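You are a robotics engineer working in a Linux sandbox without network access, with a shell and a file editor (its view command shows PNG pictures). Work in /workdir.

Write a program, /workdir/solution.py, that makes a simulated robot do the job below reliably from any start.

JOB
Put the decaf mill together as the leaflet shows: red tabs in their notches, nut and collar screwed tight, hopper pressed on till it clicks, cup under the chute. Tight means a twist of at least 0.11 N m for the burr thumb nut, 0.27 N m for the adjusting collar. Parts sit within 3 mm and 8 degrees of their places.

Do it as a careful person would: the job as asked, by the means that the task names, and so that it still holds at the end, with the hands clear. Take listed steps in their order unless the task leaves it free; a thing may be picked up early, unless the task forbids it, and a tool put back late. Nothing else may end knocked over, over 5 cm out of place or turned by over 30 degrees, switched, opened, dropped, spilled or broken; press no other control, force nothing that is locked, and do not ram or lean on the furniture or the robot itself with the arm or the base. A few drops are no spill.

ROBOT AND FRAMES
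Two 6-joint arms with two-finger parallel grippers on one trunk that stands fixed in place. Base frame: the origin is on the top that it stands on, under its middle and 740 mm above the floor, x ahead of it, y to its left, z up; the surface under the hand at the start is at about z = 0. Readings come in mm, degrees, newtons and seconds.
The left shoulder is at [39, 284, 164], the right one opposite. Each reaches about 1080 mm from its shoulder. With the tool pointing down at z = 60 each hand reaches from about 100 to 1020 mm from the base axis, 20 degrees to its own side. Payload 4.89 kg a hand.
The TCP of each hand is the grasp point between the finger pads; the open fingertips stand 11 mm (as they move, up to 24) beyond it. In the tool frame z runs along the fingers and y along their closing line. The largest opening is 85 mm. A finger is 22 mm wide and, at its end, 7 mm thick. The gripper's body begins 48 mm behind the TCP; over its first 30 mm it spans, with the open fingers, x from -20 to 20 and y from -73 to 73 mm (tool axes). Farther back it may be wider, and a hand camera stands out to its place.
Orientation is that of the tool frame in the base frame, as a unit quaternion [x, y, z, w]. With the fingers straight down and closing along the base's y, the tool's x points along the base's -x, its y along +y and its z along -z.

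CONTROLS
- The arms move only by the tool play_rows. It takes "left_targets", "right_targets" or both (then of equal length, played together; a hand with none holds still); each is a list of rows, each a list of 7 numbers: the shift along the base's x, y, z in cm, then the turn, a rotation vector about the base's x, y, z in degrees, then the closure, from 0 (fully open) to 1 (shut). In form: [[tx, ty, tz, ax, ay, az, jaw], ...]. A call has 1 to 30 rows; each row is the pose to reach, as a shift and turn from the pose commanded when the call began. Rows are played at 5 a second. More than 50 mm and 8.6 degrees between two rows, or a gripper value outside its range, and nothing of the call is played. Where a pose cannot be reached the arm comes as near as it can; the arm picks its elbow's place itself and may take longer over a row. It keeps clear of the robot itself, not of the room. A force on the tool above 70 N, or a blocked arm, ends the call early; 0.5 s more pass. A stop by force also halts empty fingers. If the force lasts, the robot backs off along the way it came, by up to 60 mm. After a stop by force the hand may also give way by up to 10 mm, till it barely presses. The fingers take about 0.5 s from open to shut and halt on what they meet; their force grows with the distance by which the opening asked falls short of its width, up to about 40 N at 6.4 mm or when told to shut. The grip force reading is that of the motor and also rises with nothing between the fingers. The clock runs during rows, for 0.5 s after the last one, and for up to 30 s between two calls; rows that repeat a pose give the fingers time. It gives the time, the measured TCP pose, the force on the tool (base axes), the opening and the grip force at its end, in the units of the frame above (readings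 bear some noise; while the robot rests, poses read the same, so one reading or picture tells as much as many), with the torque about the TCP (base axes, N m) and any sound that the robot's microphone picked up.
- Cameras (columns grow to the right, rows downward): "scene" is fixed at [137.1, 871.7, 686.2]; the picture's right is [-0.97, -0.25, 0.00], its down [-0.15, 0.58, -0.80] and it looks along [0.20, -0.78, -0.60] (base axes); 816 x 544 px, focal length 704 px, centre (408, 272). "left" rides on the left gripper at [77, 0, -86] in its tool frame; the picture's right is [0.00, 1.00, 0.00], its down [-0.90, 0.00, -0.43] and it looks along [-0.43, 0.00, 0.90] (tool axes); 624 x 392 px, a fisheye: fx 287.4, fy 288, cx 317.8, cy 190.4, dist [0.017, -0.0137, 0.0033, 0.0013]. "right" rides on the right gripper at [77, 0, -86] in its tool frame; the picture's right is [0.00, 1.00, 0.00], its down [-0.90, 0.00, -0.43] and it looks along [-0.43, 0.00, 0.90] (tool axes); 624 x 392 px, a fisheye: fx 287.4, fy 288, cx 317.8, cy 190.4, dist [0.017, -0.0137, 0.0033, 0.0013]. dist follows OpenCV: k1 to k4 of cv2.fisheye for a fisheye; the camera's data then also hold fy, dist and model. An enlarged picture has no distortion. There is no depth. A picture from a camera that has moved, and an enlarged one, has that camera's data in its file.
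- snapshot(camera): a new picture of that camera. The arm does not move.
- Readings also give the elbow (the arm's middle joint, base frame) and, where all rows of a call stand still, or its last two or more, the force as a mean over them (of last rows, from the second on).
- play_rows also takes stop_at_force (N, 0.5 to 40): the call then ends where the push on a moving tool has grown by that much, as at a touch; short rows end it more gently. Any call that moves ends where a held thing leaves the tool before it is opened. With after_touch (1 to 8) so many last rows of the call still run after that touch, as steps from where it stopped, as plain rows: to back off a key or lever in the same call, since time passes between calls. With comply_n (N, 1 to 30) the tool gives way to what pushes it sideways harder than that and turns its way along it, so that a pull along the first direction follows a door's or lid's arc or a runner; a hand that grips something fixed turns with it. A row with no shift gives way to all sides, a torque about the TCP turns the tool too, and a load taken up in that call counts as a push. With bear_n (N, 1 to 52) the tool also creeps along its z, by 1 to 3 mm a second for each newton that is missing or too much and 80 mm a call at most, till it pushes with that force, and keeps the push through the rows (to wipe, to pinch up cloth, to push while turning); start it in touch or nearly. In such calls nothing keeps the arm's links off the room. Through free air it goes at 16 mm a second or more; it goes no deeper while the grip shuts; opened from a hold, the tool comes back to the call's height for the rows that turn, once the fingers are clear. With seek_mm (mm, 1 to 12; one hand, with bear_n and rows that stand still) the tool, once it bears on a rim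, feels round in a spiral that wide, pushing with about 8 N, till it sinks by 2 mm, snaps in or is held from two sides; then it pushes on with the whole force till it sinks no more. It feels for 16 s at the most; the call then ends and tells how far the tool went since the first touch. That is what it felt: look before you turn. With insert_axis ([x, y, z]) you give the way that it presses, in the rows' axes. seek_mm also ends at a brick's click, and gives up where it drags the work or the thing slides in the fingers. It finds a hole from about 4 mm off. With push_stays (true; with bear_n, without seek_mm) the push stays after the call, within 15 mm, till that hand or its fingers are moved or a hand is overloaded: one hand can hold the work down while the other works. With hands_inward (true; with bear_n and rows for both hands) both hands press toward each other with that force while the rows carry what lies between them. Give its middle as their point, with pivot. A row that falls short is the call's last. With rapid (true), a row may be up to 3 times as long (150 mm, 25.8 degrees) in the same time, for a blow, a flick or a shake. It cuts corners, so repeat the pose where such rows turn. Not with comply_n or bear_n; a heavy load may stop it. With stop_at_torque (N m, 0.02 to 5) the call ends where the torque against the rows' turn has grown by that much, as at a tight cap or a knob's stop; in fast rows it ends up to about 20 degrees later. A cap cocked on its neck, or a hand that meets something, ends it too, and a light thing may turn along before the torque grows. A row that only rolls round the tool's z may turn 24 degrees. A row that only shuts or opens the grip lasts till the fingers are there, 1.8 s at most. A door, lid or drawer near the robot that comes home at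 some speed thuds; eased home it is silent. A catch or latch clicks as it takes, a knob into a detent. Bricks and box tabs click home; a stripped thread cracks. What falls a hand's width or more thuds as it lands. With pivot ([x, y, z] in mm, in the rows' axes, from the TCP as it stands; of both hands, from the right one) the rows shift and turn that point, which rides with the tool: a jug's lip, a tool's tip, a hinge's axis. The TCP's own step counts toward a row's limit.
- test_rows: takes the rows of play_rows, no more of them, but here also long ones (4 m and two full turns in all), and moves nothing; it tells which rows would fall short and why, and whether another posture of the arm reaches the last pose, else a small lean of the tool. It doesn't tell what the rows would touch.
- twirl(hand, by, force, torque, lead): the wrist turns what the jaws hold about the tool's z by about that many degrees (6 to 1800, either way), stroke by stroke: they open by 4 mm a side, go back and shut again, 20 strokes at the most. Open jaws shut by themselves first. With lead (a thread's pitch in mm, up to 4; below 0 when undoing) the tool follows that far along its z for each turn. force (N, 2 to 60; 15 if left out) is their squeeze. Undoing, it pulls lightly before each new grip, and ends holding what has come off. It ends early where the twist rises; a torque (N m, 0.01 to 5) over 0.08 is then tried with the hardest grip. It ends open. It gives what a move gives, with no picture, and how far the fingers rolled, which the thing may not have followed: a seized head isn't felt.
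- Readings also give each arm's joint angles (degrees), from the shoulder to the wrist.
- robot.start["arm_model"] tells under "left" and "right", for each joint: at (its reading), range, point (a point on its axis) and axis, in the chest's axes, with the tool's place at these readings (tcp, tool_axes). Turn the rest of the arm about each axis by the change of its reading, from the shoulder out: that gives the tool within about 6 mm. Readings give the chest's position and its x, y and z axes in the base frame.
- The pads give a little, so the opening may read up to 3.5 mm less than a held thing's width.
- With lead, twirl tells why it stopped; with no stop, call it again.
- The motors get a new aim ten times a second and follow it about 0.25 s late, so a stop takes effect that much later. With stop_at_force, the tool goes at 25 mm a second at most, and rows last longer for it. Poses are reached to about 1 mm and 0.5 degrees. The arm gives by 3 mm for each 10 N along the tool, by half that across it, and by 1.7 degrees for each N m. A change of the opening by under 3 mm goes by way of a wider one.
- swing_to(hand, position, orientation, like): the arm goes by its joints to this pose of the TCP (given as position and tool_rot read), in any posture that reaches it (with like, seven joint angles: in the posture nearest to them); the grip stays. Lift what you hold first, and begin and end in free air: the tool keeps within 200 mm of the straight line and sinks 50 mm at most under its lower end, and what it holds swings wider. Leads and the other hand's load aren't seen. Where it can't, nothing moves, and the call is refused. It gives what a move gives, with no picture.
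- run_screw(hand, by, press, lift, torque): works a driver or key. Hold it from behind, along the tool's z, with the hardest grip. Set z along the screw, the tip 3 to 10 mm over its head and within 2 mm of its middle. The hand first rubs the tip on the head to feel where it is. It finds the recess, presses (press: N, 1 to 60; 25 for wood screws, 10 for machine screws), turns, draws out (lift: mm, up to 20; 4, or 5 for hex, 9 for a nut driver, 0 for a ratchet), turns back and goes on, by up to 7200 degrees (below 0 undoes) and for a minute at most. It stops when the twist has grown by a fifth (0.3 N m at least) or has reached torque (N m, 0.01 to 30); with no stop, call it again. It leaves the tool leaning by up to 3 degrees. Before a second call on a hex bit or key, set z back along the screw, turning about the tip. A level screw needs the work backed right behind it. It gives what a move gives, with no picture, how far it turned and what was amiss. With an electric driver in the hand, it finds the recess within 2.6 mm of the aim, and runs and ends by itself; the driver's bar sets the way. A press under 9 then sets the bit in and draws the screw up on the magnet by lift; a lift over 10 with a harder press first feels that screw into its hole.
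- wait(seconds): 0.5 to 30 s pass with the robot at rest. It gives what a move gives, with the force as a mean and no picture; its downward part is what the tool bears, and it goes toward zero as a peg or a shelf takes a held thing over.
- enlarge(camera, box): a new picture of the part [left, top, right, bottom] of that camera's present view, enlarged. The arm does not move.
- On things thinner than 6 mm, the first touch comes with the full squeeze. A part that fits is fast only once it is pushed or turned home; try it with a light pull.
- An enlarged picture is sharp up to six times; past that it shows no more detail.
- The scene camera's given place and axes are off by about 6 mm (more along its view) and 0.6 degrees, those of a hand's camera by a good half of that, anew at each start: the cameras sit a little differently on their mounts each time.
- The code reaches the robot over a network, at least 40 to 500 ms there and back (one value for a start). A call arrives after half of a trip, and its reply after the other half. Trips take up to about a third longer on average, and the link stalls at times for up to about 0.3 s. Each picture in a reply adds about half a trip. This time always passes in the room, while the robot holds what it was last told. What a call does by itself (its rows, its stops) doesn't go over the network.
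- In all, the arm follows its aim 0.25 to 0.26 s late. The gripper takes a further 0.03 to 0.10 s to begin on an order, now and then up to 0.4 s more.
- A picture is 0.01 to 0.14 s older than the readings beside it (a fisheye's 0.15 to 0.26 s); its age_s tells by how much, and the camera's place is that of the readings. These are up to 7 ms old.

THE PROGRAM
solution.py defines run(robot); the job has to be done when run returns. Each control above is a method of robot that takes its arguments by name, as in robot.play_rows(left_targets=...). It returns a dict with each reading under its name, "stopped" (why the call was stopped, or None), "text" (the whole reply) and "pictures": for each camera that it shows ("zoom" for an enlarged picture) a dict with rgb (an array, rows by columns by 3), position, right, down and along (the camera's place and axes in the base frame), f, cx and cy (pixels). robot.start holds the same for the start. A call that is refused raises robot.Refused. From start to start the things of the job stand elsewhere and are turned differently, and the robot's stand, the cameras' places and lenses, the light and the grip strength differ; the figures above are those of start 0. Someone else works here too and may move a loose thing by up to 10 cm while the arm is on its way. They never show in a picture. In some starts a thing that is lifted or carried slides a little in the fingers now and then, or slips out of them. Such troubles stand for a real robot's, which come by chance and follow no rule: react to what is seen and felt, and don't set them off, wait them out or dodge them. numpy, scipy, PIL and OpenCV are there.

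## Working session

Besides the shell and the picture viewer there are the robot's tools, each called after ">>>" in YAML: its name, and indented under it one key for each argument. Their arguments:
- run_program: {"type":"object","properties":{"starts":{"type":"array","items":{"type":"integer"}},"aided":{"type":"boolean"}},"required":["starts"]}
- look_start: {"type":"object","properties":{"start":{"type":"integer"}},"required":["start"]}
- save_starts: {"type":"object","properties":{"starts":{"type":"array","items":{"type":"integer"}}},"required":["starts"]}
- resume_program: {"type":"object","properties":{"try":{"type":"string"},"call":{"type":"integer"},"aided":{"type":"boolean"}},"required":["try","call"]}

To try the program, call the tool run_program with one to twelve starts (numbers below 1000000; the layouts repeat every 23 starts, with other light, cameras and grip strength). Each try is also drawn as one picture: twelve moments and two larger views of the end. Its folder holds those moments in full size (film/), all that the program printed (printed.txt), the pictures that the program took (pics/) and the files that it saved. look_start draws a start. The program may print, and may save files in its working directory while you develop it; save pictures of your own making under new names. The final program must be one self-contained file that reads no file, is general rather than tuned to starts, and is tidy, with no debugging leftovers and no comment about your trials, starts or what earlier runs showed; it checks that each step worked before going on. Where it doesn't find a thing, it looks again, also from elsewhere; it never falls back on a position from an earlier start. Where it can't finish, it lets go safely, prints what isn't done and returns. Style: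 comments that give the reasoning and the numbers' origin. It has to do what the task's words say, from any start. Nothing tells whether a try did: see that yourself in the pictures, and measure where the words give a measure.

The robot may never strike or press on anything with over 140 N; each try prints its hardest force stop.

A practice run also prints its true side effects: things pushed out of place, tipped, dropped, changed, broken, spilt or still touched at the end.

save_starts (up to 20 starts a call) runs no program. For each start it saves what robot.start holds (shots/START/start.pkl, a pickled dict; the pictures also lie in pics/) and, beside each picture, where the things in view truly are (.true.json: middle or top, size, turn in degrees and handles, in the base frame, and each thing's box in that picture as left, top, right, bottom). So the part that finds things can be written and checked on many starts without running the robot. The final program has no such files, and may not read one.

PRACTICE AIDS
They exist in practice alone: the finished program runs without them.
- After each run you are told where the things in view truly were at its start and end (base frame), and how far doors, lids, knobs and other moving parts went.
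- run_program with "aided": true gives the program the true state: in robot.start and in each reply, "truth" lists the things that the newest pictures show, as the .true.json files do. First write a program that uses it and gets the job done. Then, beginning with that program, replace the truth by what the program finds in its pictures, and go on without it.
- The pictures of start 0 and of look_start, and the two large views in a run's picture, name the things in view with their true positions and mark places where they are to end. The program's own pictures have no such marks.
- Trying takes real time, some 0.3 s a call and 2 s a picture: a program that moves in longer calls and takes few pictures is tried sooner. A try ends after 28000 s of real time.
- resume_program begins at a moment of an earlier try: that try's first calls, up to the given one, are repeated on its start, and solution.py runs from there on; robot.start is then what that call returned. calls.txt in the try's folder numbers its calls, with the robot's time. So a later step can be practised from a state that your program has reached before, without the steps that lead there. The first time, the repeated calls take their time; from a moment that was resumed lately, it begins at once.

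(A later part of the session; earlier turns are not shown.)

```bash
cd /workdir; cat src/6_scene*
```

```text
# ---------------------------------------------------------------------------------------------
# The scene: where things are, and the looking that finds it out.
# ---------------------------------------------------------------------------------------------

STANDING = 40  # degrees; on the edge of a board a part that stands leans by up to 30
ANY_WAY = directions((0, 25, 70, 92, 115, 155, 180), 28)


def upright(yaw):
    """The tool pointing down, rolled by `yaw` about the vertical."""
    return turn(yaw * Z) @ DOWN


def corners(pose, box):
    return pose(list(itertools.product(*zip(*box))))


def drum(pose, radius, height):
    return Block(pose, (-radius, -radius, 0), (radius, radius, height), round=True)


class Scene:
    CRUISE = 95  # height of all travel: the tallest loose part, askew on a board, reaches 88

    def __init__(self, rig):
        self.rig = rig
        self.at = {}  # name: pose of the foot of each loose part
        self.fitted = []  # names of the parts that are in their places
        self.mill, self.leaflet, self.boards = None, None, []
        self.calibrated = set()
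        self.table_tone = {}  # hand: the bare table as that camera sees it
        # Till the room has been seen, the hands go no lower and no farther ahead than they start.
        starts = np.array([rig.tool(hand).p for hand in HANDS])
        rig.floor = starts[:, 2].min() - 30
        rig.fence(starts[:, 0].max() + 70)

    # --- bookkeeping

    def note(self, name, pose):
        self.at[name] = pose
        self.rig.room[name] = [drum(pose, PARTS[name].shape.radius, PARTS[name].shape.height)]

    def forget(self, name):
        self.at.pop(name, None)
        self.rig.room.pop(name, None)

    def note_mill(self, pose):
        self.mill = Pose(pose.p * [1, 1, 0], turn(heading(pose.R[:, 0]) * Z))
        self.rig.room["mill"] = [Block(self.mill, *box) for box in (PLATE, BODY, CHUTE)]
        self.rig.room["stack"] = [drum(self.mill, 28, 136), drum(self.mill, 4, 167)] + [
            drum(self.place_of(name), PARTS[name].shape.radius, PARTS[name].shape.height) for name in self.fitted]

    def place_of(self, name):
        return self.mill @ Pose((HOLDER * (name == "cup"), 0, PARTS[name].seat))

    def top(self):
        return max([167] + [PARTS[name].seat + PARTS[name].shape.height for name in self.fitted])

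    def slabs(self):
        """The flat things that a part can stand on, the table first."""
        return ([Block(Pose(), (-2000, -2000, -500), (2000, 2000, 0))]
                + [Block(board, *BOARD_BOX) for board in self.boards] + [Block(self.mill, *PLATE)])

    def on_ground(self, places):
        """The places, each at the height of what lies under it."""
        level = places * [1, 1, 0]
        heights = [np.where(slab.distance(level + Z) < 0, 2 * slab.half[2], 0) for slab in self.slabs()[1:]]
        return level + np.max(heights, axis=0)[:, None] * Z

    # --- the whole table

    def overview(self, shift):
        """Eight pictures that cover the table from the robot's feet to the wall, most of it from
        two sides; the robot itself is blanked in them."""
        rig, pictures = self.rig, []
        ball = unit(corners(Pose(), ((-1, -1, -1), (1, 1, 1))).tolist() + [*np.eye(3), *-np.eye(3)])
        for hand, x, pitch in (("left", 440, -5), ("right", 440, -5), ("right", 300, 20), ("left", 300, 20)):
            rig.open_wide(hand)
            rig.travel(hand, Pose(np.add((x, 170, 380), shift) * MIRROR[hand], turn(pitch * Y) @ DOWN))
            for left in (98, 298):
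                picture = rig.enlarge(hand, (left, 0, left + 240, 240))
                for block in MAST[:3] + FEET:
                    picture.blank(corners(block.local.inverse(), block.half * [[-0.8, -0.8, -1], [0.8, 0.8, 1]]))
                for box in finger_boxes(picture.gap):
                    picture.blank(corners(picture.tool, box))
                for arm in HANDS:
                    centres, radii, link = arm_balls(arm, rig.joints(arm), hand_balls(85))
                    for centre, radius in itertools.compress(zip(centres[0], radii), (link < 3) | (arm != hand)):
                        picture.blank(centre + 0.9 * radius * ball)
                pictures.append(picture)
        return pictures

    def survey(self, shift, wanted, fallen):
        """Find all that there is; gives the poses that the wanted part may have, the likeliest first."""
        pictures = self.overview(shift)
        if not (self.find_leaflet(pictures) and self.find_mill(pictures, (330, 0, 0), (300, 420))):
            return []
        self.find_boards(pictures)
        for hand in HANDS:
            if hand not in self.calibrated:
                self.calibrate(hand)
        return self.find_parts(pictures, wanted, fallen)

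    def seek(self, name, fallen, at_mill):
        """Find a part, looking again from other places if need be, and checking from close by.

        One that has `fallen` may lie any way up; one lost `at_mill` is first sought on the mill."""
        if at_mill and self.find_on_mill(name):
            return
        for shift in ((0, 0, 0), (-40, 90, 20), (-60, -80, 40)):
            for pose in self.survey(shift, name, fallen or any(shift))[:4]:
                self.note(name, pose)
                with contextlib.suppress(Trouble):
                    return self.examine(HANDS[int(pose.p[1] < 0)], name)
                self.forget(name)
            if self.mill and self.find_on_mill(name):
                return
        missing = "leaflet" if self.leaflet is None else "mill" if self.mill is None else PARTS[name].title
        raise Trouble(f"the {missing} is nowhere to be seen")

    def find_leaflet(self, pictures):
        places = grid((480, 100, 0), (220, 400), 8)
        score, pose = best_places(pictures, LEAFLET, spun(range(-12, 13, 3)), places, 5)[0]
        if score > 0.35:
            self.leaflet = pose
            self.rig.room["leaflet"] = [Block(pose @ FACE, *FACE_BOX)]
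            self.rig.fence(pose.p[0] + 205)  # the easel is 195 deep, and the wall is behind it
        return self.leaflet is not None

    def find_mill(self, pictures, middle, reach):
        """The round seat gives the place, whichever way the mill is turned; its outline the turn."""
        whole = mill_shape(self.fitted, outline=True)
        spots = best_places(pictures, mill_shape(self.fitted), [Pose()], grid(middle, reach, 4), 2.5, count=2)
        score, pose = max((best_places(pictures, whole, spun(range(0, 360, 5)), grid(spot.p, 4, 4), 3)[0]
                           for _, spot in spots), key=lambda match: match[0])
        if score < 0.33:
            return False
        pose = fit(pictures, whole, pose, [5, 5, 0.1, 0.01, 0.01, 4], (4, 2, 1)).pose
        # Unless it has been moved, its place is better known from close by.
        if self.mill is None or max(norm(pose(x * X) - self.mill(x * X)) for x in (0, HOLDER)) > 6:
            self.note_mill(pose)
        self.rig.floor = self.CRUISE
        return True

    def find_boards(self, pictures):
        matches = best_places(pictures, BOARD, spun(range(-12, 13, 3)), grid((330, 0, 0), (240, 440), 8), 5, 2, 180)
        self.boards = [fit(pictures, BOARD, pose, [8, 8, 0.1, 0.01, 0.01, 3], (8, 4, 2)).pose
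                       for score, pose in matches if score > 0.45]

    def likeness(self, pictures, name):
        """A bonus for searches: how far (0 to 0.6) the pictures show the part's colour at each place."""
        part = PARTS[name]

        def bonus(R, places):
            total, seen = 0, 0.3
            for picture in pictures:
                pixels = picture.project(places[:, None] + part.skin @ R.T)[0]
                shown = sample(picture.open, pixels) * np.all((pixels > 0) & (pixels < picture.size), axis=-1)
                off = (tone(sample(picture.rgb, pixels)) - self.table_tone[picture.hand] - part.tone) / part.tone_spread
                total += np.mean(shown * np.exp(-0.5 * np.sum(off ** 2, axis=-1)), axis=1)
                seen += shown.mean(axis=1)
            return 0.6 * total / seen
        return bonus

    def find_parts(self, pictures, wanted, fallen):
        for picture in pictures:
            picture.blank(corners(self.leaflet @ FACE, ((0, -210, 0), (305, 210, 0))))
            for box in (BODY, CHUTE, ((-30, -30, 125), (30, 30, self.top() - 20))):
                picture.blank(corners(self.mill, box))
        places = self.on_ground(grid((290, 0, 0), (360, 520), 4))
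        bare = places[places[:, 2] == 0][::7]
        for hand in HANDS:
            self.table_tone[hand] = np.median(np.vstack([
                tone(picture.colours(bare[picture.shows(bare) & (sample(picture.open, picture.project(bare)[0]) > 0)]))
                for picture in pictures if picture.hand == hand]), axis=0)
        matches = []
        for name, part in PARTS.items():
            self.forget(name)
            if name not in self.fitted:
                axes = ANY_WAY if fallen and name == wanted else [Z]
                bonus = self.likeness(pictures, name)
                for _, pose in best_places(pictures, part.shape, [part.shape.resting(axis) for axis in axes],
                                           places, 2.5, 4, 30, bonus):
                    near = [turned for turned in directions((0, 15, 30, 90, 180), 17) if angle(turned, pose.axis) < 35]
                    local = grid(pose(part.middle) * [1, 1, 0], 6, 2)
                    matches.append((name, *best_places(
                        pictures, part.shape, [part.shape.resting(axis) for axis in near + [pose.axis]],
                        np.vstack([local, local + 8 * Z, self.on_ground(local)]), 1.5, bonus=bonus)[0]))
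        # The surest matches go first, and no two parts can be in one place.
        chances = []
        for name, score, pose in sorted(matches, key=lambda match: -match[1]):
            taken = any(norm((pose(PARTS[name].middle) - place(PARTS[rival].middle))[:2])
                        < 0.7 * (PARTS[name].shape.radius + PARTS[rival].shape.radius) for rival, place in self.at.items())
            if score > 0.55 and not taken:
                chances += [pose] * (name == wanted)
                if name not in self.at:
                    self.note(name, pose)
        return chances

    # --- close looks

    def viewpoints(self, hand, points, distances, pitches, ignore, off_axis=()):
        """Tool poses that the arm can take to see the points, each with the share in plain view."""
        rig = self.rig
        views = [rig.aiming(hand, points.mean(axis=0), upright(yaw) @ turn(pitch * Y), distance, *off_axis)
                 for yaw in range(0, 360, 20) for pitch in pitches for distance in distances]
        views = list(itertools.compress(views, rig.rate(hand, views, partner=False) > rig.ROOMY + 2))
        if not views:
            raise Trouble(f"the {hand} camera cannot get a view")
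        blocks = [block for name, some in rig.room.items() if name not in ignore for block in some] + MAST + FEET
        eyes = np.array([view(rig.camera[hand].p) for view in views])[:, None]
        hidden = [hidden_by([(-block.half, block.half)], block.local(points + 0 * eyes), block.local(eyes))
                  for block in blocks]
        return views, 1 - np.any(hidden, axis=0).mean(axis=1)

    def pictures_of(self, hand, points, radius, ignore, pitches=(0, -18)):
        """One close picture after the other, each from a new side."""
        rig, middle, rays = self.rig, points.mean(axis=0), []
        rig.open_wide(hand)
        views, plain = self.viewpoints(hand, points, (180, 215, 250, 300), pitches, ignore)
        eyes = np.array([view(rig.camera[hand].p) for view in views]) - middle
        while True:
            novelty = [min([45] + [angle(eye, ray) for ray in rays]) / 45 for eye in eyes]
            best = np.argmax(3 * plain + 2 * np.array(novelty) - np.linalg.norm(eyes, axis=1) / 150
                             - rig.effort(hand, views) / 250)
            rig.travel(hand, views[best])
            rays.append(eyes[best])
            yield rig.photo(hand, middle, radius)

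    def calibrate(self, hand):
        """Find a camera's true mount: the one with which views of the seat agree. They are taken
        from all sides, from near and far, and with the seat in the middle or far off to a side."""
        rig, shape, fits = self.rig, mill_shape(), []
        point = self.mill(148 * Z)
        rig.open_wide(hand)
        for roll, pitch, distance, *off_axis in ((0, 25, 340), (0, 0, 150), (100, 5, 270, 12, 30), (100, 0, 190),
                                                 (0, -20, 190), (-100, 0, 190), (-100, 5, 270, 12, -30)):
            views = self.viewpoints(hand, point[None], (distance, distance + 50), (pitch,), ("stack",), off_axis)[0]
            rig.travel(hand, min(views, key=lambda view: abs(joints_for(hand, view)[5] - roll) + view.p[2] / 2))
            picture = rig.photo(hand, point, 42)
            # A picture alone puts the seat somewhere within the errors of the mount, most of all in depth.
            across, ray = grid((0, 0, 0), 15, 1.2) @ picture.eye.R.T, unit(point - picture.eye.p)
            fits.append(max((fit([picture], shape, best_places([picture], shape, [self.mill], across + depth * ray, 1)[0][1],
                                 [5, 5, 5, 0.01, 0.01, 2], (1.5, 1, 0.6)) for depth in range(-18, 19, 6)),
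                            key=lambda found: found.merit))
        matches, pose = [found.matches[0].settled(found.pose) for found in fits if found.support > 0.4], self.mill
        if len(matches) < 5:
            raise Trouble(f"the {hand} camera does not see the mill where it was")
        for _ in range(4):
            pose = improve(matches, pose, self.mill, [10, 10, 0.3, 0.01, 0.01, 2], 0.2, with_mount=True)
        found = fit([match.picture for match in matches], shape, pose, [2, 2, 1, 0.01, 0.01, 3], (1, 0.6))
        if found.support < 0.4:
            rig.mounts[hand] = Pose()
            raise Trouble(f"the {hand} camera's views of the mill do not agree")
        self.note_mill(found.pose)
        self.calibrated.add(hand)

    def covers(self, pose):
        """What may hide a loose part at this pose: the mill, if the part is on it."""
        return [(mill_shape(self.fitted), self.mill)] if pose.p[2] > 100 else []

    def accept(self, name, found):
        """Take a fit of a loose part as its place, if the pictures bear out its edges and colour."""
        part, pose = PARTS[name], found.pose
        likeness = self.likeness([match.picture for match in found.matches], name)(pose.R, pose.p[None])[0]
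        if found.support < 1.2 * part.shape.clear or likeness < 0.1 * (pose.p[2] < 100):
            self.forget(name)
            raise Trouble(f"the {part.title} is not where it was")
        if name == "seal" and pose.axis[2] < 0:  # it is the same both ways up
            pose = pose.turned(turn(180 * pose.R[:, 0]), pose(part.middle))
        if angle(pose.axis, Z) < 3.5:  # nothing here rests at so small a slant: it stands flat
            pose = pose.turned(swing(pose.axis, Z), pose(part.middle))
            level = min((0, BOARD_BOX[1][2], PLATE[1][2]), key=lambda z: abs(z - pose.p[2]))
            pose = pose.shifted(Z * (level - pose.p[2]) * (abs(level - pose.p[2]) < 2.5))
        self.note(name, pose)

    def examine(self, hand, name):
        """Two close pictures of a loose part give its place and its attitude; the ring may take
        more, till a tab shows. Gives the pictures."""
        part, guess = PARTS[name], self.at[name]
        low = guess.p[2] - part.shape.resting(guess.axis).p[2]
        source = self.pictures_of(hand, guess(part.skin + Z), part.shape.span + 14, (name, "stack"),
                                  (-18,) if name == "ring" else (0, -18))
        pictures = [next(source), next(source)]
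        # The survey may have taken it for the wrong way up, or a board's thickness too high or low.
        axes = [axis for axis in directions(range(0, 181, 10), 11) if abs(axis @ guess.axis) > 0.8]
        local = grid(guess(part.middle) * [1, 1, 0], 10, 1.5)
        places = np.vstack([local + z * Z for z in ((0, 8) if low < 11 else (low - 3, low, low + 3))])
        rough = best_places(pictures, part.shape, [part.shape.resting(axis) for axis in axes], places, 1, 4, 7)
        rough, covers = [guess] + [pose for _, pose in rough], self.covers(guess)
        found = max((pin_down(pictures, part.shape, pose, covers) for pose in rough), key=lambda match: match.merit)
        while part.shape.clear < found.support < 1.4 * part.shape.clear and len(pictures) < 4:
            pictures.append(next(source))  # a chance likeness does not last from other sides
            found = max((pin_down(pictures, part.shape, pose, covers) for pose in rough), key=lambda match: match.merit)
        self.accept(name, found)
        while name == "ring" and angle(self.at[name].axis, Z) < STANDING:
            turned = with_tabs_seen(pictures, self.at[name])
            if turned:
                self.note(name, turned)
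                break
            if len(pictures) == 5:
                raise Trouble("the ring's red tabs do not show")
            pictures.append(next(source))
        return pictures

    def confirm(self, hand, name, pictures):
        """A last picture from just over the part: it must still be there, and is measured better."""
        part, pose = PARTS[name], self.at[name]
        picture = self.rig.photo(hand, pose(part.middle), part.shape.span + 8)
        found = fit([picture], part.shape, pose, [1, 1, 1, 2, 2, 0.01], (1.5, 1, 0.6), self.covers(pose))
        if found.support >= part.shape.clear:
            found = fit(pictures + [picture], part.shape, pose, [2, 2, 2, 4, 4, 0.01], (1.2, 0.6), self.covers(pose))
        self.accept(name, found)

    def look_at_mill(self, hand):
        """Measure the mill again with the camera of the hand that is to work on it, as the two
        arms' readings differ by a millimetre. The wide picture gives its turn."""
        rig, seat = self.rig, mill_shape(self.fitted)
        pictures = [rig.photo(hand, self.mill(145 * Z), 45), rig.photo(hand, self.mill((35, 0, 50)), 130)]
        covers = [(PARTS[rig.held[hand][0]].shape, rig.tool(hand) @ rig.held[hand][1])]
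        # Its many circles match in several places a millimetre or two apart, so try more than one.
        rough = [self.mill] + [pose for _, pose in best_places(pictures[:1], seat, [self.mill], grid((0, 0, 0), 9, 0.7), 0.6, 3, 1.3)]
        found = max((fit(pictures[:1], seat, pose, [1, 1, 0.1, 0.01, 0.01, 0.01], (1, 0.6), covers) for pose in rough),
                    key=lambda match: match.support)
        if found.support < 0.3:
            raise Trouble("the mill is not where it was")
        turns = [fit(pictures[1:], OUTLINE, found.pose @ turned, [0.01] * 5 + [3], (3, 1.5, 0.8), covers)
                 for turned in spun((0, -3, 3, -7, 7))]
        best = max(turns, key=lambda match: match.support)
        self.note_mill(best.pose if best.support > 0.4 else found.pose)

    def look_at_holder(self, hand):
        """Measure the cup's place by the plate's edges round it, looking past the cup in the hand."""
        rig, place = self.rig, self.place_of("cup")
        points = place([(x, y, 2) for x in (0, 23, 46) for y in (-54, 0, 54)])
        views, plain = self.viewpoints(hand, points, (210, 250, 300), range(-30, 31, 15), (), (20,))
        heights = np.array([view.p[2] for view in views])
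        tilts = np.array([angle((view @ rig.held[hand][1]).axis, Z) for view in views])
        rig.travel(hand, views[np.argmax(6 * plain - heights / 150 - tilts / 30 - rig.effort(hand, views) / 300)])
        picture = rig.photo(hand, place(10 * X), 80)
        covers = [(mill_shape(self.fitted), self.mill), (PARTS["cup"].shape, picture.tool @ rig.held[hand][1])]
        rough = best_places([picture], APRON, [place @ turned for turned in spun(range(-4, 5))], grid((0, 0, 0), 8, 1), 1)[0][1]
        found = fit([picture], APRON, rough, [2, 2, 0.1, 0.01, 0.01, 1], (1.6, 1, 0.7), covers)
        if found.support < 0.3:
            raise Trouble("the mill is not where it was")
        self.note_mill(found.pose @ Pose(-HOLDER * X))

    def inspect(self, hand, name):
        """Look from aside at a part that has been let go of: does it sit in its place?

        Its height has been felt already; this shows that the fingers left it there. The mill may
        have been nudged meanwhile, so the part is judged against the mill in the same picture."""
        part, place = PARTS[name], self.place_of(name)
        picture = next(self.pictures_of(hand, place(part.skin + Z * part.middle), part.shape.span + 16, ("stack", name), (-12,)))
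        stack, mill = mill_shape(self.fitted, outline=name == "cup"), self.mill
        if name != "cup":
            mill = best_places([picture], mill_shape(self.fitted + [name]), [mill], grid((0, 0, 0), 4, 0.8), 0.7)[0][1]
        nudged = mill @ self.mill.inverse() @ place
        found = fit([picture], part.shape, nudged, [0.7, 0.7, 1, 2, 2, 0.01], covers=[(stack, mill)])
        off = min(norm(found.pose.p - pose.p) for pose in (place, nudged))
        return found.support > 0.9 * part.shape.clear and off < 2.6 and angle(found.pose.axis, Z) < 6

    def find_on_mill(self, name):
        """Look for a part on top of the mill, or for the cup on its plate."""
        part, place = PARTS[name], self.place_of(name)
        hand = HANDS[int(place.p[1] < 0)]
        source = self.pictures_of(hand, place(circle(30, 15, 10)), part.shape.span + 45, ("stack", name))
        pictures = [next(source), next(source)]
        heights = np.arange(part.seat, part.entry + 6, 4)
        centred = np.vstack([grid(place.p * [1, 1, 0] + z * Z, 12, 2) for z in heights])
        astray = np.vstack([grid(place.p * [1, 1, 0] + z * Z, 48, 3) for z in {min(125, part.seat), *heights[::2]}])
        bonus, rough = self.likeness(pictures, name), []
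        for axes, places in ((directions((0, 10, 20, 30), 11), centred), (ANY_WAY, astray)):
            rough += best_places(pictures, part.shape, [part.shape.resting(axis) for axis in axes], places, 1.5, 3, 10, bonus)
        covers = [(mill_shape(self.fitted), self.mill)]
        found = max((pin_down(pictures, part.shape, pose, covers) for _, pose in rough), key=lambda match: match.merit)
        with contextlib.suppress(Trouble):
            self.accept(name, found)
        return name in self.at


def with_tabs_seen(pictures, ring):
    """The ring's pose, turned so that its red tabs lie on its y axis; None if no picture shows one."""
    radius, height, width = TAB
    best = (0, 0)
    for picture in pictures:
        points = ring(circle(radius, height, 360))
        facing = np.sum(unit(picture.eye.p - points) * (circle(1, 0, 360) @ ring.R.T), axis=1)
        # Wood is warm too, but only on a tab does red stand far above green: by 0.4 to 0.8 here.
        red = np.max(np.log(picture.colours([points, points - 1.5 * ring.axis]) + 25) @ [1, -1.6, 0.6], axis=0)
        red = np.clip((red - np.median(red) - 0.12) / 0.12, 0, 1) * (facing > 0.12) * picture.shows(points)
        share = np.mean([np.roll(red, k) for k in range(-(width // 2), width // 2 + 1)], axis=0)
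        middle = share.argmax()
        near = wrap(np.arange(360) - middle)
        if share[middle] > 0.7:  # of those that show a tab, the most frontal picture is the truest
            best = max(best, (facing[middle], middle + np.average(near, weights=red * (np.abs(near) < width))))
    return ring @ Pose(R=turn(wrap(best[1] - 90, 180) * Z)) if best[0] else None
```

```bash
cd /workdir; head -c 29000 src/7_job*
```

```text
# ---------------------------------------------------------------------------------------------
# The job. Each part is looked at, taken, brought over the mill, set in, driven home, let go of
# and looked at again. Whatever goes wrong on the way raises Trouble, and the step starts afresh.
# ---------------------------------------------------------------------------------------------

# Height of the foot where the thread takes, its pitch, and the twist to end with: a third or
# more above what the task calls tight (0.11 and 0.27 N m). Both threads are right-handed.
THREADS = {"nut": (164, 1.25, 0.17), "collar": (133, 2.0, 0.36)}
TRIES = 8  # for each part; one that lies upside down takes three
LEAN_OVER, LEAN_UNDER = 58, 36  # how far the hand can lean at the table, its camera over or under it


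class Grasp:
    """A hand that closes on a part to `width`; `local` is the tool's pose in the part's frame."""

    def __init__(self, hand, local, width, merit):
        self.hand, self.local, self.width, self.merit = hand, local, width, merit
        self.opening = min(width + 12, 85)

    def on(self, part, slabs):
        """The tool's pose, and by how much it had to be drawn back to clear the ground."""
        tool = part @ self.local
        tips = np.vstack([tool([(x, side * (gap / 2 + y), tip_reach(gap)) for x in (-11, 0, 11) for y in (-1, 9)
                                for side in (-1, 1)]) for gap in (self.width, self.opening)])
        backs = np.arange(0, 30, 0.5)
        clear = np.min([slab.distance(tips - backs[:, None, None] * tool.axis).min(axis=1) for slab in slabs], axis=0)
        back = backs[np.argmax(clear >= 1.4)]
        return tool.shifted(-back * tool.axis), back


class Job:
    def __init__(self, robot):
        self.rig = Rig(robot)
        self.scene = Scene(self.rig)
        self.failed = []  # hand and tool pose of grasps that led to trouble
        self.hand, self.grasp = None, None  # the hand at work, and its latest grasp
        self.misjudged = np.zeros(3)  # by how much its camera errs about the part that it holds
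        self.handled = False  # whether the part in question has been touched yet
        self.lost_at_mill = False  # and whether it was over the mill when that went wrong

    def run(self):
        for name, part in PARTS.items():
            if name in self.scene.fitted:
                continue
            self.failed, self.handled, self.lost_at_mill = [], False, False
            for _ in range(TRIES):
                try:
                    if self.mount(name):
                        break
                except Trouble as trouble:
                    print(f"{part.title}: {trouble}")
                    self.scene.forget(name)
                    self.recover()
            if name not in self.scene.fitted:
                break
            print(f"{part.title}: in place")
            for _ in range(3):
                if "hopper" in self.scene.fitted and not self.rig.latched:
                    with contextlib.suppress(Trouble):
                        self.click_again()
        for hand in HANDS:
            with contextlib.suppress(Trouble):
                self.rig.withdraw(hand)
        missing = [part.title for name, part in PARTS.items() if name not in self.scene.fitted]
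        if "hopper" in self.scene.fitted and not self.rig.latched:
            missing.append("the hopper's click")
        print("Not done: " + ", ".join(missing) if missing else "The mill is put together.")

    def mount(self, name):
        """Gives True when the part is in place, False if it has only been turned over so far."""
        scene = self.scene
        if name not in scene.at:
            scene.seek(name, self.handled, self.lost_at_mill)
        lay = self.take(name)
        if angle(lay.axis, Z) > STANDING:
            self.lift()
            self.set_down()
            return False
        if name == "cup":
            self.lift()
            self.serve()
        else:
            if not (self.begun(name, lay) and self.goes_in(name)):
                self.lift()
                self.set_in(name)
            self.drive_home(name)
        self.let_go()
        # The clear hopper hardly shows on the mill, but its click says that it is in its place.
        if not (name == "hopper" or scene.inspect(self.hand, name) or scene.inspect(other(self.hand), name)):
            raise Trouble("it is not seen to sit in its place")
        scene.fitted.append(name)
        scene.note_mill(scene.mill)
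        return True

    def begun(self, name, pose):
        """Whether a part is on its way into its place, so that it must not be pulled at."""
        off = pose.p - self.scene.place_of(name).p
        return norm(off[:2]) < 3 and angle(pose.axis, Z) < 6 and pose.p[2] < PARTS[name].entry - 1.5

    def recover(self):
        """Empty the hand, without dropping what it holds, and bring it up into free air."""
        rig, hand = self.rig, self.hand
        if hand is None:
            return
        self.lost_at_mill = self.handled and norm((rig.tool(hand).p - self.scene.mill.p)[:2]) < 130
        for attempt in range(4):
            with contextlib.suppress(Trouble):
                rig.call("wait", seconds=1.0)  # for what has fallen to come to rest
                if rig.held[hand] and rig.gap(hand) > self.grasp.width - 5 and attempt < 3:
                    name, pose = rig.held[hand][0], rig.tool(hand) @ rig.held[hand][1]
                    if attempt == 2:  # no free spot can be reached: down, till it rests on something
                        rig.line(hand, rig.tool(hand).shifted(-Z * pose.p[2]), 4, stop_at_force=3)
                    elif not self.begun(name, pose):
                        self.lift()
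                        return self.set_down()
                return self.let_go()

    # --- taking a part

    def ways_to_grip(self, name, hand):
        part, pose, grasps = PARTS[name], self.scene.at[name], []
        if angle(pose.axis, Z) > STANDING:
            # It is turned over about the closing line, so the tool leans away from where the top is to go.
            width, needed = 2 * part.shape.radius, self.turning_over(name, pose.axis)
            ways = range(0, 360, 20) if pose.axis[2] < -0.97 else [heading(pose.axis)]
            for way, lean, side in itertools.product(ways, (0, 15, 27, 36, 46, 56), (0, 180)):
                R = turn(way * Z) @ turn(lean * Y) @ upright(side)
                tool = Pose(pose(part.waist) - R[:, 2] * (tip_reach(width) - min(part.shape.radius / 3, 8)), R)
                turned = min(lean + (LEAN_OVER if side else LEAN_UNDER), needed)
                grasps.append(Grasp(hand, pose.inverse() @ tool, width, (turned - needed) / 2 - abs(lean - needed / 2) / 10))
            return grasps
        # Next to the mill the hand must lean away from it, and with the cup away from the chute.
        # Next to a board's edge it helps to grip with one side of the pads.
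        styles = [(0, 0), (0, 5), (0, -5), (14, 6), (-14, -6), (28, 6), (-28, -6), (42, 6), (-42, -6)]
        for lean, aside in [(lean, 0) for lean in (18, 30, 45, 60, -30, -45, -60)] if name == "cup" else styles:
            R = DOWN @ turn(-lean * Y)
            crossing = (part.tips + (11 - abs(aside)) * abs(np.sin(np.radians(lean))) * (name != "cup")) * Z
            grip = Pose(crossing - R @ (aside, 0, tip_reach(part.width)), R)
            merit = -abs(lean) / 5 - abs(aside) / 2
            if name == "cup":
                grip = grip.shifted(10 * (Z + grip.axis))
                merit += self.cup_route(hand, grip)[0]
            # The ring is best held with a tab toward the camera, which can then check its turn.
            grasps += [Grasp(hand, turned @ grip, part.width, merit + 5 * abs(turned.R[1, 0]) * (name == "ring"))
                       for turned in spun(range(0, 360, 15))]
        return grasps

    @staticmethod
    def turning_over(name, axis):
        """How far a fallen part is turned in one go: it falls the last 15 degrees by itself. One
        that is upside down is laid on its side first, unless it is too flat to lie there."""
        shape = PARTS[name].shape
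        return min(angle(axis, Z) - 15, 80 if shape.height > 1.15 * shape.radius else 112)

    def approach(self, name, tool):
        """Poses on the way to a grasp: over it, where the last picture is taken, and at it."""
        pose, shape = self.scene.at[name], PARTS[name].shape
        rims = pose(np.vstack([circle(radius, z, 12) for radius, z in shape.rims]))
        clear = tip_reach(0) + 4 - np.min((rims - tool.p) @ tool.axis)
        poses = [tool.shifted(-back * tool.axis) for back in (clear + 16, clear, clear / 2, 0)]
        return [poses[0].shifted(Z * rise) for rise in (70, 35)] + poses

    def choose_grasp(self, name, preferred=None):
        """The grasp that best combines its own merit with room, depth and a wrist in mid range."""
        rig, part, pose, slabs = self.rig, PARTS[name], self.scene.at[name], self.scene.slabs()
        grasps = [grasp for hand in HANDS for grasp in self.ways_to_grip(name, hand)]
        for grasp in grasps:
            grasp.merit += 2 * np.tanh(pose.p[1] * MIRROR[grasp.hand][1] / 100) + 5 * (grasp.hand == preferred) - sum(
                8 * np.exp(-norm(turn_of(pose.R @ grasp.local.R @ R.T)) / 40) for hand, R in self.failed if hand == grasp.hand)
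        best, chosen = -np.inf, None
        for grasp in sorted(grasps, key=lambda grasp: -grasp.merit):
            if grasp.merit <= best:
                break
            tool, back = grasp.on(pose, slabs)
            merit = grasp.merit - 25 * back / (part.shape.height - part.tips)
            if merit > best and back < 0.6 * (part.shape.height - part.tips):
                room = rig.rate(grasp.hand, self.approach(name, tool) + [tool.shifted(45 * Z), tool.shifted(90 * Z)],
                                carried=hand_balls(grasp.opening), partner=False, floor=-15,
                                ignore=(name, "stack") if pose.p[2] > 100 else (name,)).min()
                merit += min(room - 10, 0) - abs(joints_for(grasp.hand, tool)[5]) / 60 if room > 1 else -np.inf
                best, chosen = (merit, grasp) if merit > best else (best, chosen)
        if chosen is None:
            raise Trouble("no hand can get at it")
        return chosen

    def take(self, name):
        """Close a hand on the part, where it lies; gives its pose."""
        rig, scene, pictures, hand = self.rig, self.scene, {}, None
        for _ in range(8):
            grasp = self.choose_grasp(name, hand)
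            self.hand = hand = grasp.hand
            if hand not in pictures:  # a hand goes only by what its own camera has seen
                pictures[hand] = scene.examine(hand, name)
                continue
            self.grasp, way = grasp, self.approach(name, grasp.on(scene.at[name], scene.slabs())[0])
            self.failed.append((hand, way[0].R))
            rig.travel(hand, way[0], way)
            rig.grip(hand, grasp.opening)
            if rig.allows(hand, way):
                break
        else:
            raise Trouble("the arm cannot get down to it")
        rig.glide(hand, way[2], stop_at_force=6)
        scene.confirm(hand, name, pictures[hand])
        pose = scene.at[name]
        tool = grasp.on(pose, scene.slabs())[0]
        over = self.approach(name, tool)[3]
        rig.glide(hand, over, 8)
        rig.settle(hand, over)
        self.handled = True
        if rig.line(hand, tool, 4, stop_at_force=5):
            if norm(rig.tool(hand).p - tool.p) > 3.5:
                raise Trouble("the fingers met something on the way down")
            tool = rig.tool(hand).shifted(-1.2 * tool.axis)  # they touch the ground
        rig.settle(hand, tool)
        rig.grip(hand, 0)
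        if abs(rig.gap(hand) - grasp.width) > 3.5:
            raise Trouble(f"the fingers closed to {rig.gap(hand):.0f} mm, not {grasp.width:.0f}")
        # The pads centre the part between them and set it square.
        held = rig.tool(hand).inverse() @ pose
        held = held.turned(swing(held.axis, held.axis * [1, 0, 1]), held(PARTS[name].middle))
        rig.held[hand] = name, Pose(held.p * [1, 0, 1], held.R)
        scene.forget(name)
        # One picture misjudges distance by up to 2 mm. Now, before the part can slide, that error shows.
        held, seen = rig.held[hand][1], self.seen_in_hand()
        ray = unit(held(PARTS[name].middle) - rig.camera[hand].p)
        self.misjudged = ray * np.clip((seen.p - held.p) @ ray, -2.5, 2.5)
        return pose

    def lift(self):
        """Raise the held part straight up, clear of the table's things, or of the mill if it is over that."""
        rig, hand = self.rig, self.hand
        tool = rig.tool(hand)
        foot = (tool @ rig.held[hand][1]).p
        local = self.scene.mill.inverse()(foot)
        if foot[2] > 100 and norm(local[:2]) < 80:
            rig.glide(hand, tool.shifted(Z * max(self.scene.top() + 22 - foot[2], 1)), 8, stop_at_force=12)
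        elif foot[2] < 70 and norm(local[:2] - (HOLDER, 0)) < 24:  # from under the chute
            rig.glide(hand, tool.shifted(Z * (PARTS["cup"].seat + RIDGE + 3 - foot[2])), 4)
            rig.glide(hand, rig.tool(hand).shifted(self.scene.mill.R[:, 0] * (HOLDER + 30 - local[0])), 8)
        else:
            rig.glide(hand, tool.shifted(12 * Z), 6)
        rig.rise(hand)

    def seen_in_hand(self):
        """How the part sits in the fingers: as it was gripped, unless another pose, slid or
        swung between the pads, fits clearly better."""
        rig, hand = self.rig, self.hand
        name, held = rig.held[hand]
        part = PARTS[name]
        picture = rig.photo(hand, (rig.tool(hand) @ held)(part.middle), part.shape.span + 10)
        tool = picture.tool
        found = fit([picture], part.shape, tool @ held, [2, 2, 2, 1.5, 1.5, 0.01], (1.5, 1, 0.6))
        pads = Z * (tip_reach(rig.gap(hand)) - 6)
        stances = [tool @ held.turned(turn(swung * Y), pads) for swung in range(-30, 31, 3)]
        slides = np.array([(x, 0, z) for x in np.arange(-8, 8.1, 0.8) for z in np.arange(-6, 12.1, 1.5)]) @ tool.R.T
        for _, pose in best_places([picture], part.shape, stances, slides, 0.7, 3, 2):
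            slid = fit([picture], part.shape, pose, [2, 2, 2, 2, 2, 0.01], (1.5, 1, 0.6))
            found = slid if slid.support > found.support + 0.08 else found
        if found.support < 0.8 * part.shape.clear:
            raise Trouble("it is not seen in the fingers")
        return tool.inverse() @ (name == "ring" and with_tabs_seen([picture], found.pose) or found.pose)

    def look_in_hand(self):
        (name, held), seen = self.rig.held[self.hand], self.seen_in_hand().shifted(-self.misjudged)
        # The clear hopper's faint edges place it worse than its grasp does, unless it has slid far.
        if name != "hopper" or norm(seen.p - held.p) > 2.5 or angle(seen.axis, held.axis) > 3:
            self.rig.held[self.hand] = name, seen

    @staticmethod
    def way_out(tool):
        return [tool.shifted(rise * Z - 25 * tool.axis) for rise in (0, 35, 70)]

    def let_go(self):
        """Open a little and draw the fingers back into free air."""
        rig, hand = self.rig, self.hand
        held, rig.held[hand] = rig.held[hand], None
        rig.grip(hand, min(max(rig.gap(hand), self.grasp.width if self.grasp else 0) + 8, 85))
        tool = rig.tool(hand)
        if tool.p[2] < rig.floor:
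            rig.glide(hand, self.way_out(tool)[0], 8)
        elif self.scene.mill and norm((tool.p - self.scene.mill.p)[:2]) < 80:
            top = max(self.scene.top(), (tool @ held[1]).p[2] + PARTS[held[0]].shape.height if held else 0)
            rig.glide(hand, tool.shifted(Z * max(top + 45 - tool.p[2], 1)), 8)
        rig.rise(hand)

    def free_spot(self, tool, size):
        """A roomy, level spot nearby for a part of this size. `tool` is the tool's pose when the
        part rests on the origin; gives its pose at the spot."""
        rig, scene, hand = self.rig, self.scene, self.hand
        spots, rim = scene.on_ground(grid((330, 0, 0), (210, 350), 35)), circle(size + 18, 0, 12)
        spots = spots[[np.ptp(scene.on_ground(spot + rim)[:, 2]) == 0 and spot[2] < 10 for spot in spots]]
        space = np.min([block.distance(spots + 5 * Z) for block in MAST + FEET + sum(rig.room.values(), [])], axis=0)
        merit = np.minimum(space, 130) - np.linalg.norm(spots - rig.tool(hand).p, axis=1) / 10
        ranked = [spots[k] for k in np.argsort(-merit) if space[k] > size + 15]
        for enough in (14, 4):
            for spot in ranked:
                options = [Pose(spot) @ turned @ tool for turned in spun(range(0, 360, 30))]
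                room = np.min([rig.rate(hand, [option.shifted(rise * Z) for option in options], partner=False, floor=-20,
                                        carried=hand_balls(rig.gap(hand) + 8)) for rise in (0, 50, 110)], axis=0)
                if room.max() > enough:
                    options = list(itertools.compress(options, room > enough))
                    return options[np.argmin(rig.effort(hand, options))]
        raise Trouble("there is no free spot to put it down")

    def set_down(self):
        """Put the held part on a free spot of the table, turned toward upright as far as the
        hand can lean."""
        rig, scene, hand = self.rig, self.scene, self.hand
        name, held = rig.held[hand]
        part, tool = PARTS[name], rig.tool(hand)
        level = swing(tool.R[:, 1], tool.R[:, 1] * [1, 1, 0]) @ tool.R
        axis = level @ held.axis
        most = self.turning_over(name, axis) if angle(axis, Z) > STANDING else angle(axis, Z)
        ways = [turn(sign * share * level[:, 1]) @ level for share in np.linspace(0, most, 12) for sign in (-1, 1)]
        R = min((R for R in ways if angle(R[:, 2], -Z) < 1 + (LEAN_OVER if R[2, 0] > 0 else LEAN_UNDER) or R is ways[0]),
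                key=lambda R: angle(R @ held.axis, Z) + angle(R[:, 2], -Z) / 20)
        goal = self.free_spot(Pose(part.shape.resting(R @ held.axis).p - R @ held.p, R), part.shape.span)
        rig.travel(hand, goal.shifted(16 * Z), [goal])
        rig.line(hand, goal.shifted(-8 * Z), 2, stop_at_force=3)
        pose = rig.tool(hand) @ held
        self.let_go()
        settled = Z if angle(pose.axis, Z) < 75 else unit(pose.axis * [1, 1, 0])
        scene.note(name, part.shape.resting(settled).shifted(scene.on_ground(pose(part.middle)[None])[0]))

    # --- at the mill

    def foot(self):
        """Where the held part's foot is, in the mill's frame."""
        return (self.scene.mill.inverse() @ self.rig.tool(self.hand) @ self.rig.held[self.hand][1]).p

    def tool_for(self, foot, spin):
        """The tool pose that holds the part upright, with its foot at this place of the mill's frame."""
        return self.scene.mill @ Pose(foot, turn(spin * Z)) @ self.rig.held[self.hand][1].inverse()

    def set_in(self, name):
        """Lower the part into its place till it rests there, or on the start of its thread."""
        rig, scene, hand, part = self.rig, self.scene, self.hand, PARTS[name]
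        height = scene.top() + 24
        for _ in range(3):
            # From 55 mm aside the camera looks past the part, nearly straight down on the seat.
            spins = np.array([0, 180]) if name == "ring" else np.arange(0, 360, 15)
            overs = [self.tool_for(height * Z, spin) for spin in spins]
            views = [over.shifted(15 * Z - 55 * unit(over.R[:, 0] * [1, 1, 0])) for over in overs]
            room = np.min([rig.rate(hand, tools, partner=False, ignore=("stack",)) for tools in
                           (overs, views, [self.tool_for(part.entry * Z, spin) for spin in spins])], axis=0)
            if room.max() < 3:
                raise Trouble("it cannot be brought over the mill as it is held")
            # With the wrist near the middle of its range, it can turn both ways.
            best = np.argmax([min(clear, 16) - abs(joints_for(hand, over)[5]) / 30 if clear >= 3 else -99
                              for clear, over in zip(room, overs)])
            spin = spins[best]
            rig.travel(hand, views[best], [turned for way in (-90, 0, 90) for turned in [self.tool_for(part.seat * Z, spin + way)]])
            scene.look_at_mill(hand)
            rig.glide(hand, self.tool_for(height * Z, spin), 15)
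            before = rig.held[hand][1]
            self.look_in_hand()
            if name == "ring" and before.R[:, 0] @ rig.held[hand][1].R[:, 0] < 0:
                spin += 180
            if self.lower(name, spin):
                return
            self.lift()
        raise Trouble("it does not go into its place")

    def press(self, force, rows=8, **options):
        """Bear straight down; gives how far the part sank."""
        before = self.foot()[2]
        self.rig.bear(self.hand, force, [self.rig.tool(self.hand)] * rows, **options)
        return before - self.foot()[2]

    def holds(self):
        """Whether the part withstands a light pull: 5 mm up would take some 15 N."""
        return bool(self.rig.line(self.hand, self.rig.tool(self.hand).shifted(5 * Z), 1, stop_at_force=4))

    def goes_in(self, name):
        """Bear down lightly till the part sinks no more; is it then where it should be?"""
        part = PARTS[name]
        goal = THREADS[name][0] if name in THREADS else part.seat + 3 * (name == "hopper")
        while self.press(7, int(np.clip(8 + self.foot()[2] - goal, 8, 30))) > 1 and self.foot()[2] > goal + 1:
            pass
        # A part that has missed its fit stands 4 mm too high at least; a threaded one only 2 to 3.
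        return part.seat - 3.5 < self.foot()[2] < goal + 2.3 and (name not in THREADS or self.holds())

    def lower(self, name, spin):
        rig, hand, part = self.rig, self.hand, PARTS[name]
        if self.foot()[2] > 172 and part.entry < 160:  # a wide part first passes over the shaft
            rig.glide(hand, self.tool_for(171 * Z, spin), 8, stop_at_force=8)
        rig.line(hand, self.tool_for((part.entry + 4) * Z, spin), 5, stop_at_force=8)
        if self.foot()[2] > part.entry + 7:
            return False
        rig.settle(hand, self.tool_for((part.entry + 4) * Z, spin))
        if name == "lid":  # at 3 mm a second, as a knock on its rim unlatches the hopper
            rig.line(hand, self.tool_for((part.seat - 1) * Z, spin), 0.6, stop_at_force=2)
        if self.goes_in(name):
            return True
        self.press(9, seek_mm=3)
        for way in (5, -10, 15, -20) if name == "ring" else ():  # its tabs may rest beside their notches
            if self.foot()[2] > part.seat + 2.3:
                tool, foot = rig.tool(hand), self.scene.mill(self.foot())
                rig.bear(hand, 5, [tool.turned(turn(degrees * Z), foot) for degrees in np.linspace(0, way, abs(way))])
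        return self.goes_in(name)

    def drive_home(self, name):
        if name in THREADS:
            self.screw(name)
        for force in (12, 18, 24) if name in ("hopper", "lid") else ():
            if not self.rig.latched:
                self.press(force)
        if name == "hopper" and not self.rig.latched:
            raise Trouble("it does not click home")

    def click_again(self):
        """A push from aside can unlatch the hopper. Press it home with the fingertips: on its rim
        or, shut, on the knob of its lid."""
        rig, scene = self.rig, self.scene
        opening = 0 if "lid" in scene.fitted else 68
        place = scene.mill.p + Z * (scene.top() + tip_reach(opening) + 12)
        hand, tool = max(((hand, Pose(place, upright(yaw))) for hand in HANDS for yaw in range(0, 360, 30)), key=lambda pair:
                         min(rig.rate(pair[0], [pair[1]], partner=False, ignore=("stack",))[0], 25) + (pair[0] == self.hand))
        rig.travel(hand, tool.shifted(30 * Z), [tool])
        rig.grip(hand, opening)
        rig.glide(hand, tool, 8, stop_at_force=5)
        rig.settle(hand, tool)
        rig.bear(hand, 13, [rig.tool(hand)] * 14)
        rig.glide(hand, tool.shifted(30 * Z), 8)

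    def screw(self, name):
        rig, hand, part = self.rig, self.hand, PARTS[name]
        start, pitch, torque = THREADS[name]
        tool = rig.tool(hand)
        # The wrist turns about its own axis, which must be the thread's; else grip the part anew.
        true = Pose([*self.scene.mill.p[:2], self.foot()[2] + part.tips + tip_reach(part.width)],
                    swing(tool.axis, -Z) @ tool.R)
        if norm(true.p - tool.p) > 1.8 or angle(tool.axis, -Z) > 2:
            rig.grip(hand, part.width + 10)
            rig.glide(hand, true, 3)
            rig.settle(hand, true)
        for _ in range(int((start - part.seat) / pitch / 2) + 3):
            stopped = rig.call("twirl", hand=hand, by=720, force=25, torque=torque, lead=pitch)
            rig.jaw[hand] = 1 - rig.gap(hand) / 85
            if "rose to the torque" in (stopped or ""):
                return
        raise Trouble("it does not come tight")

    # --- the cup

    def cup_route(self, hand, grip):
        """The best way to bring the cup under the chute, with the tool at `grip` in the cup's frame:
        its merit, the cup's spin, and the places in the mill's frame that its foot passes.

        It comes down beside the chute and goes in 3 mm over the holder's ridge, which is 5 mm under
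        the chute's lip."""
        home, routes, tools = np.array([HOLDER, 0, PARTS["cup"].seat]), [], []
        over = home + (RIDGE + 3) * Z
        for aside, entry in itertools.product(range(-60, 61, 15), ((112, 0), (104, 30), (104, -30), (82, 46), (82, -46))):
            spin, way = aside - heading(-grip.axis), np.array([(*entry, 120), (*entry, 70), (*entry, over[2]), over, home])
            routes.append((-(abs(aside) + abs(entry[1])) / 40, spin, way))
            tools += [self.scene.mill @ Pose(foot, turn(spin * Z)) @ grip for foot in way]
            tools += self.way_out(tools[-1])
        room = self.rig.rate(hand, tools, carried=hand_balls(PARTS["cup"].width + 8), partner=False, floor=0,
                             ignore=("cup",)).reshape(len(routes), -1).min(axis=1)
        return max(((merit + min(clear, 8) if clear > 1 else -np.inf, spin, way)
                    for (merit, spin, way), clear in zip(routes, room)), key=lambda route: route[0])

    def serve(self):
        rig, scene, hand = self.rig, self.scene, self.hand
        scene.look_at_holder(hand)
        self.look_in_hand()
        merit, spin, way = self.cup_route(hand, rig.held[hand][1].inverse())
        if merit == -np.inf:
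            raise Trouble("it cannot be brought under the chute as it is held")
        rig.travel(hand, self.tool_for(way[0], spin), [self.tool_for(foot, spin) for foot in way])
        self.look_in_hand()
        for foot in way[1:4]:
            rig.glide(hand, self.tool_for(foot, spin), 5, stop_at_force=6)
        rig.settle(hand, self.tool_for(way[3], spin))
        rig.line(hand, self.tool_for(way[4] - 4 * Z, spin), 1.5, stop_at_force=3)
        if self.foot()[2] > way[4][2] + 0.7 * RIDGE:  # it stands on the ridge
            self.press(8, seek_mm=4)


def run(robot):
    Job(robot).run()
```

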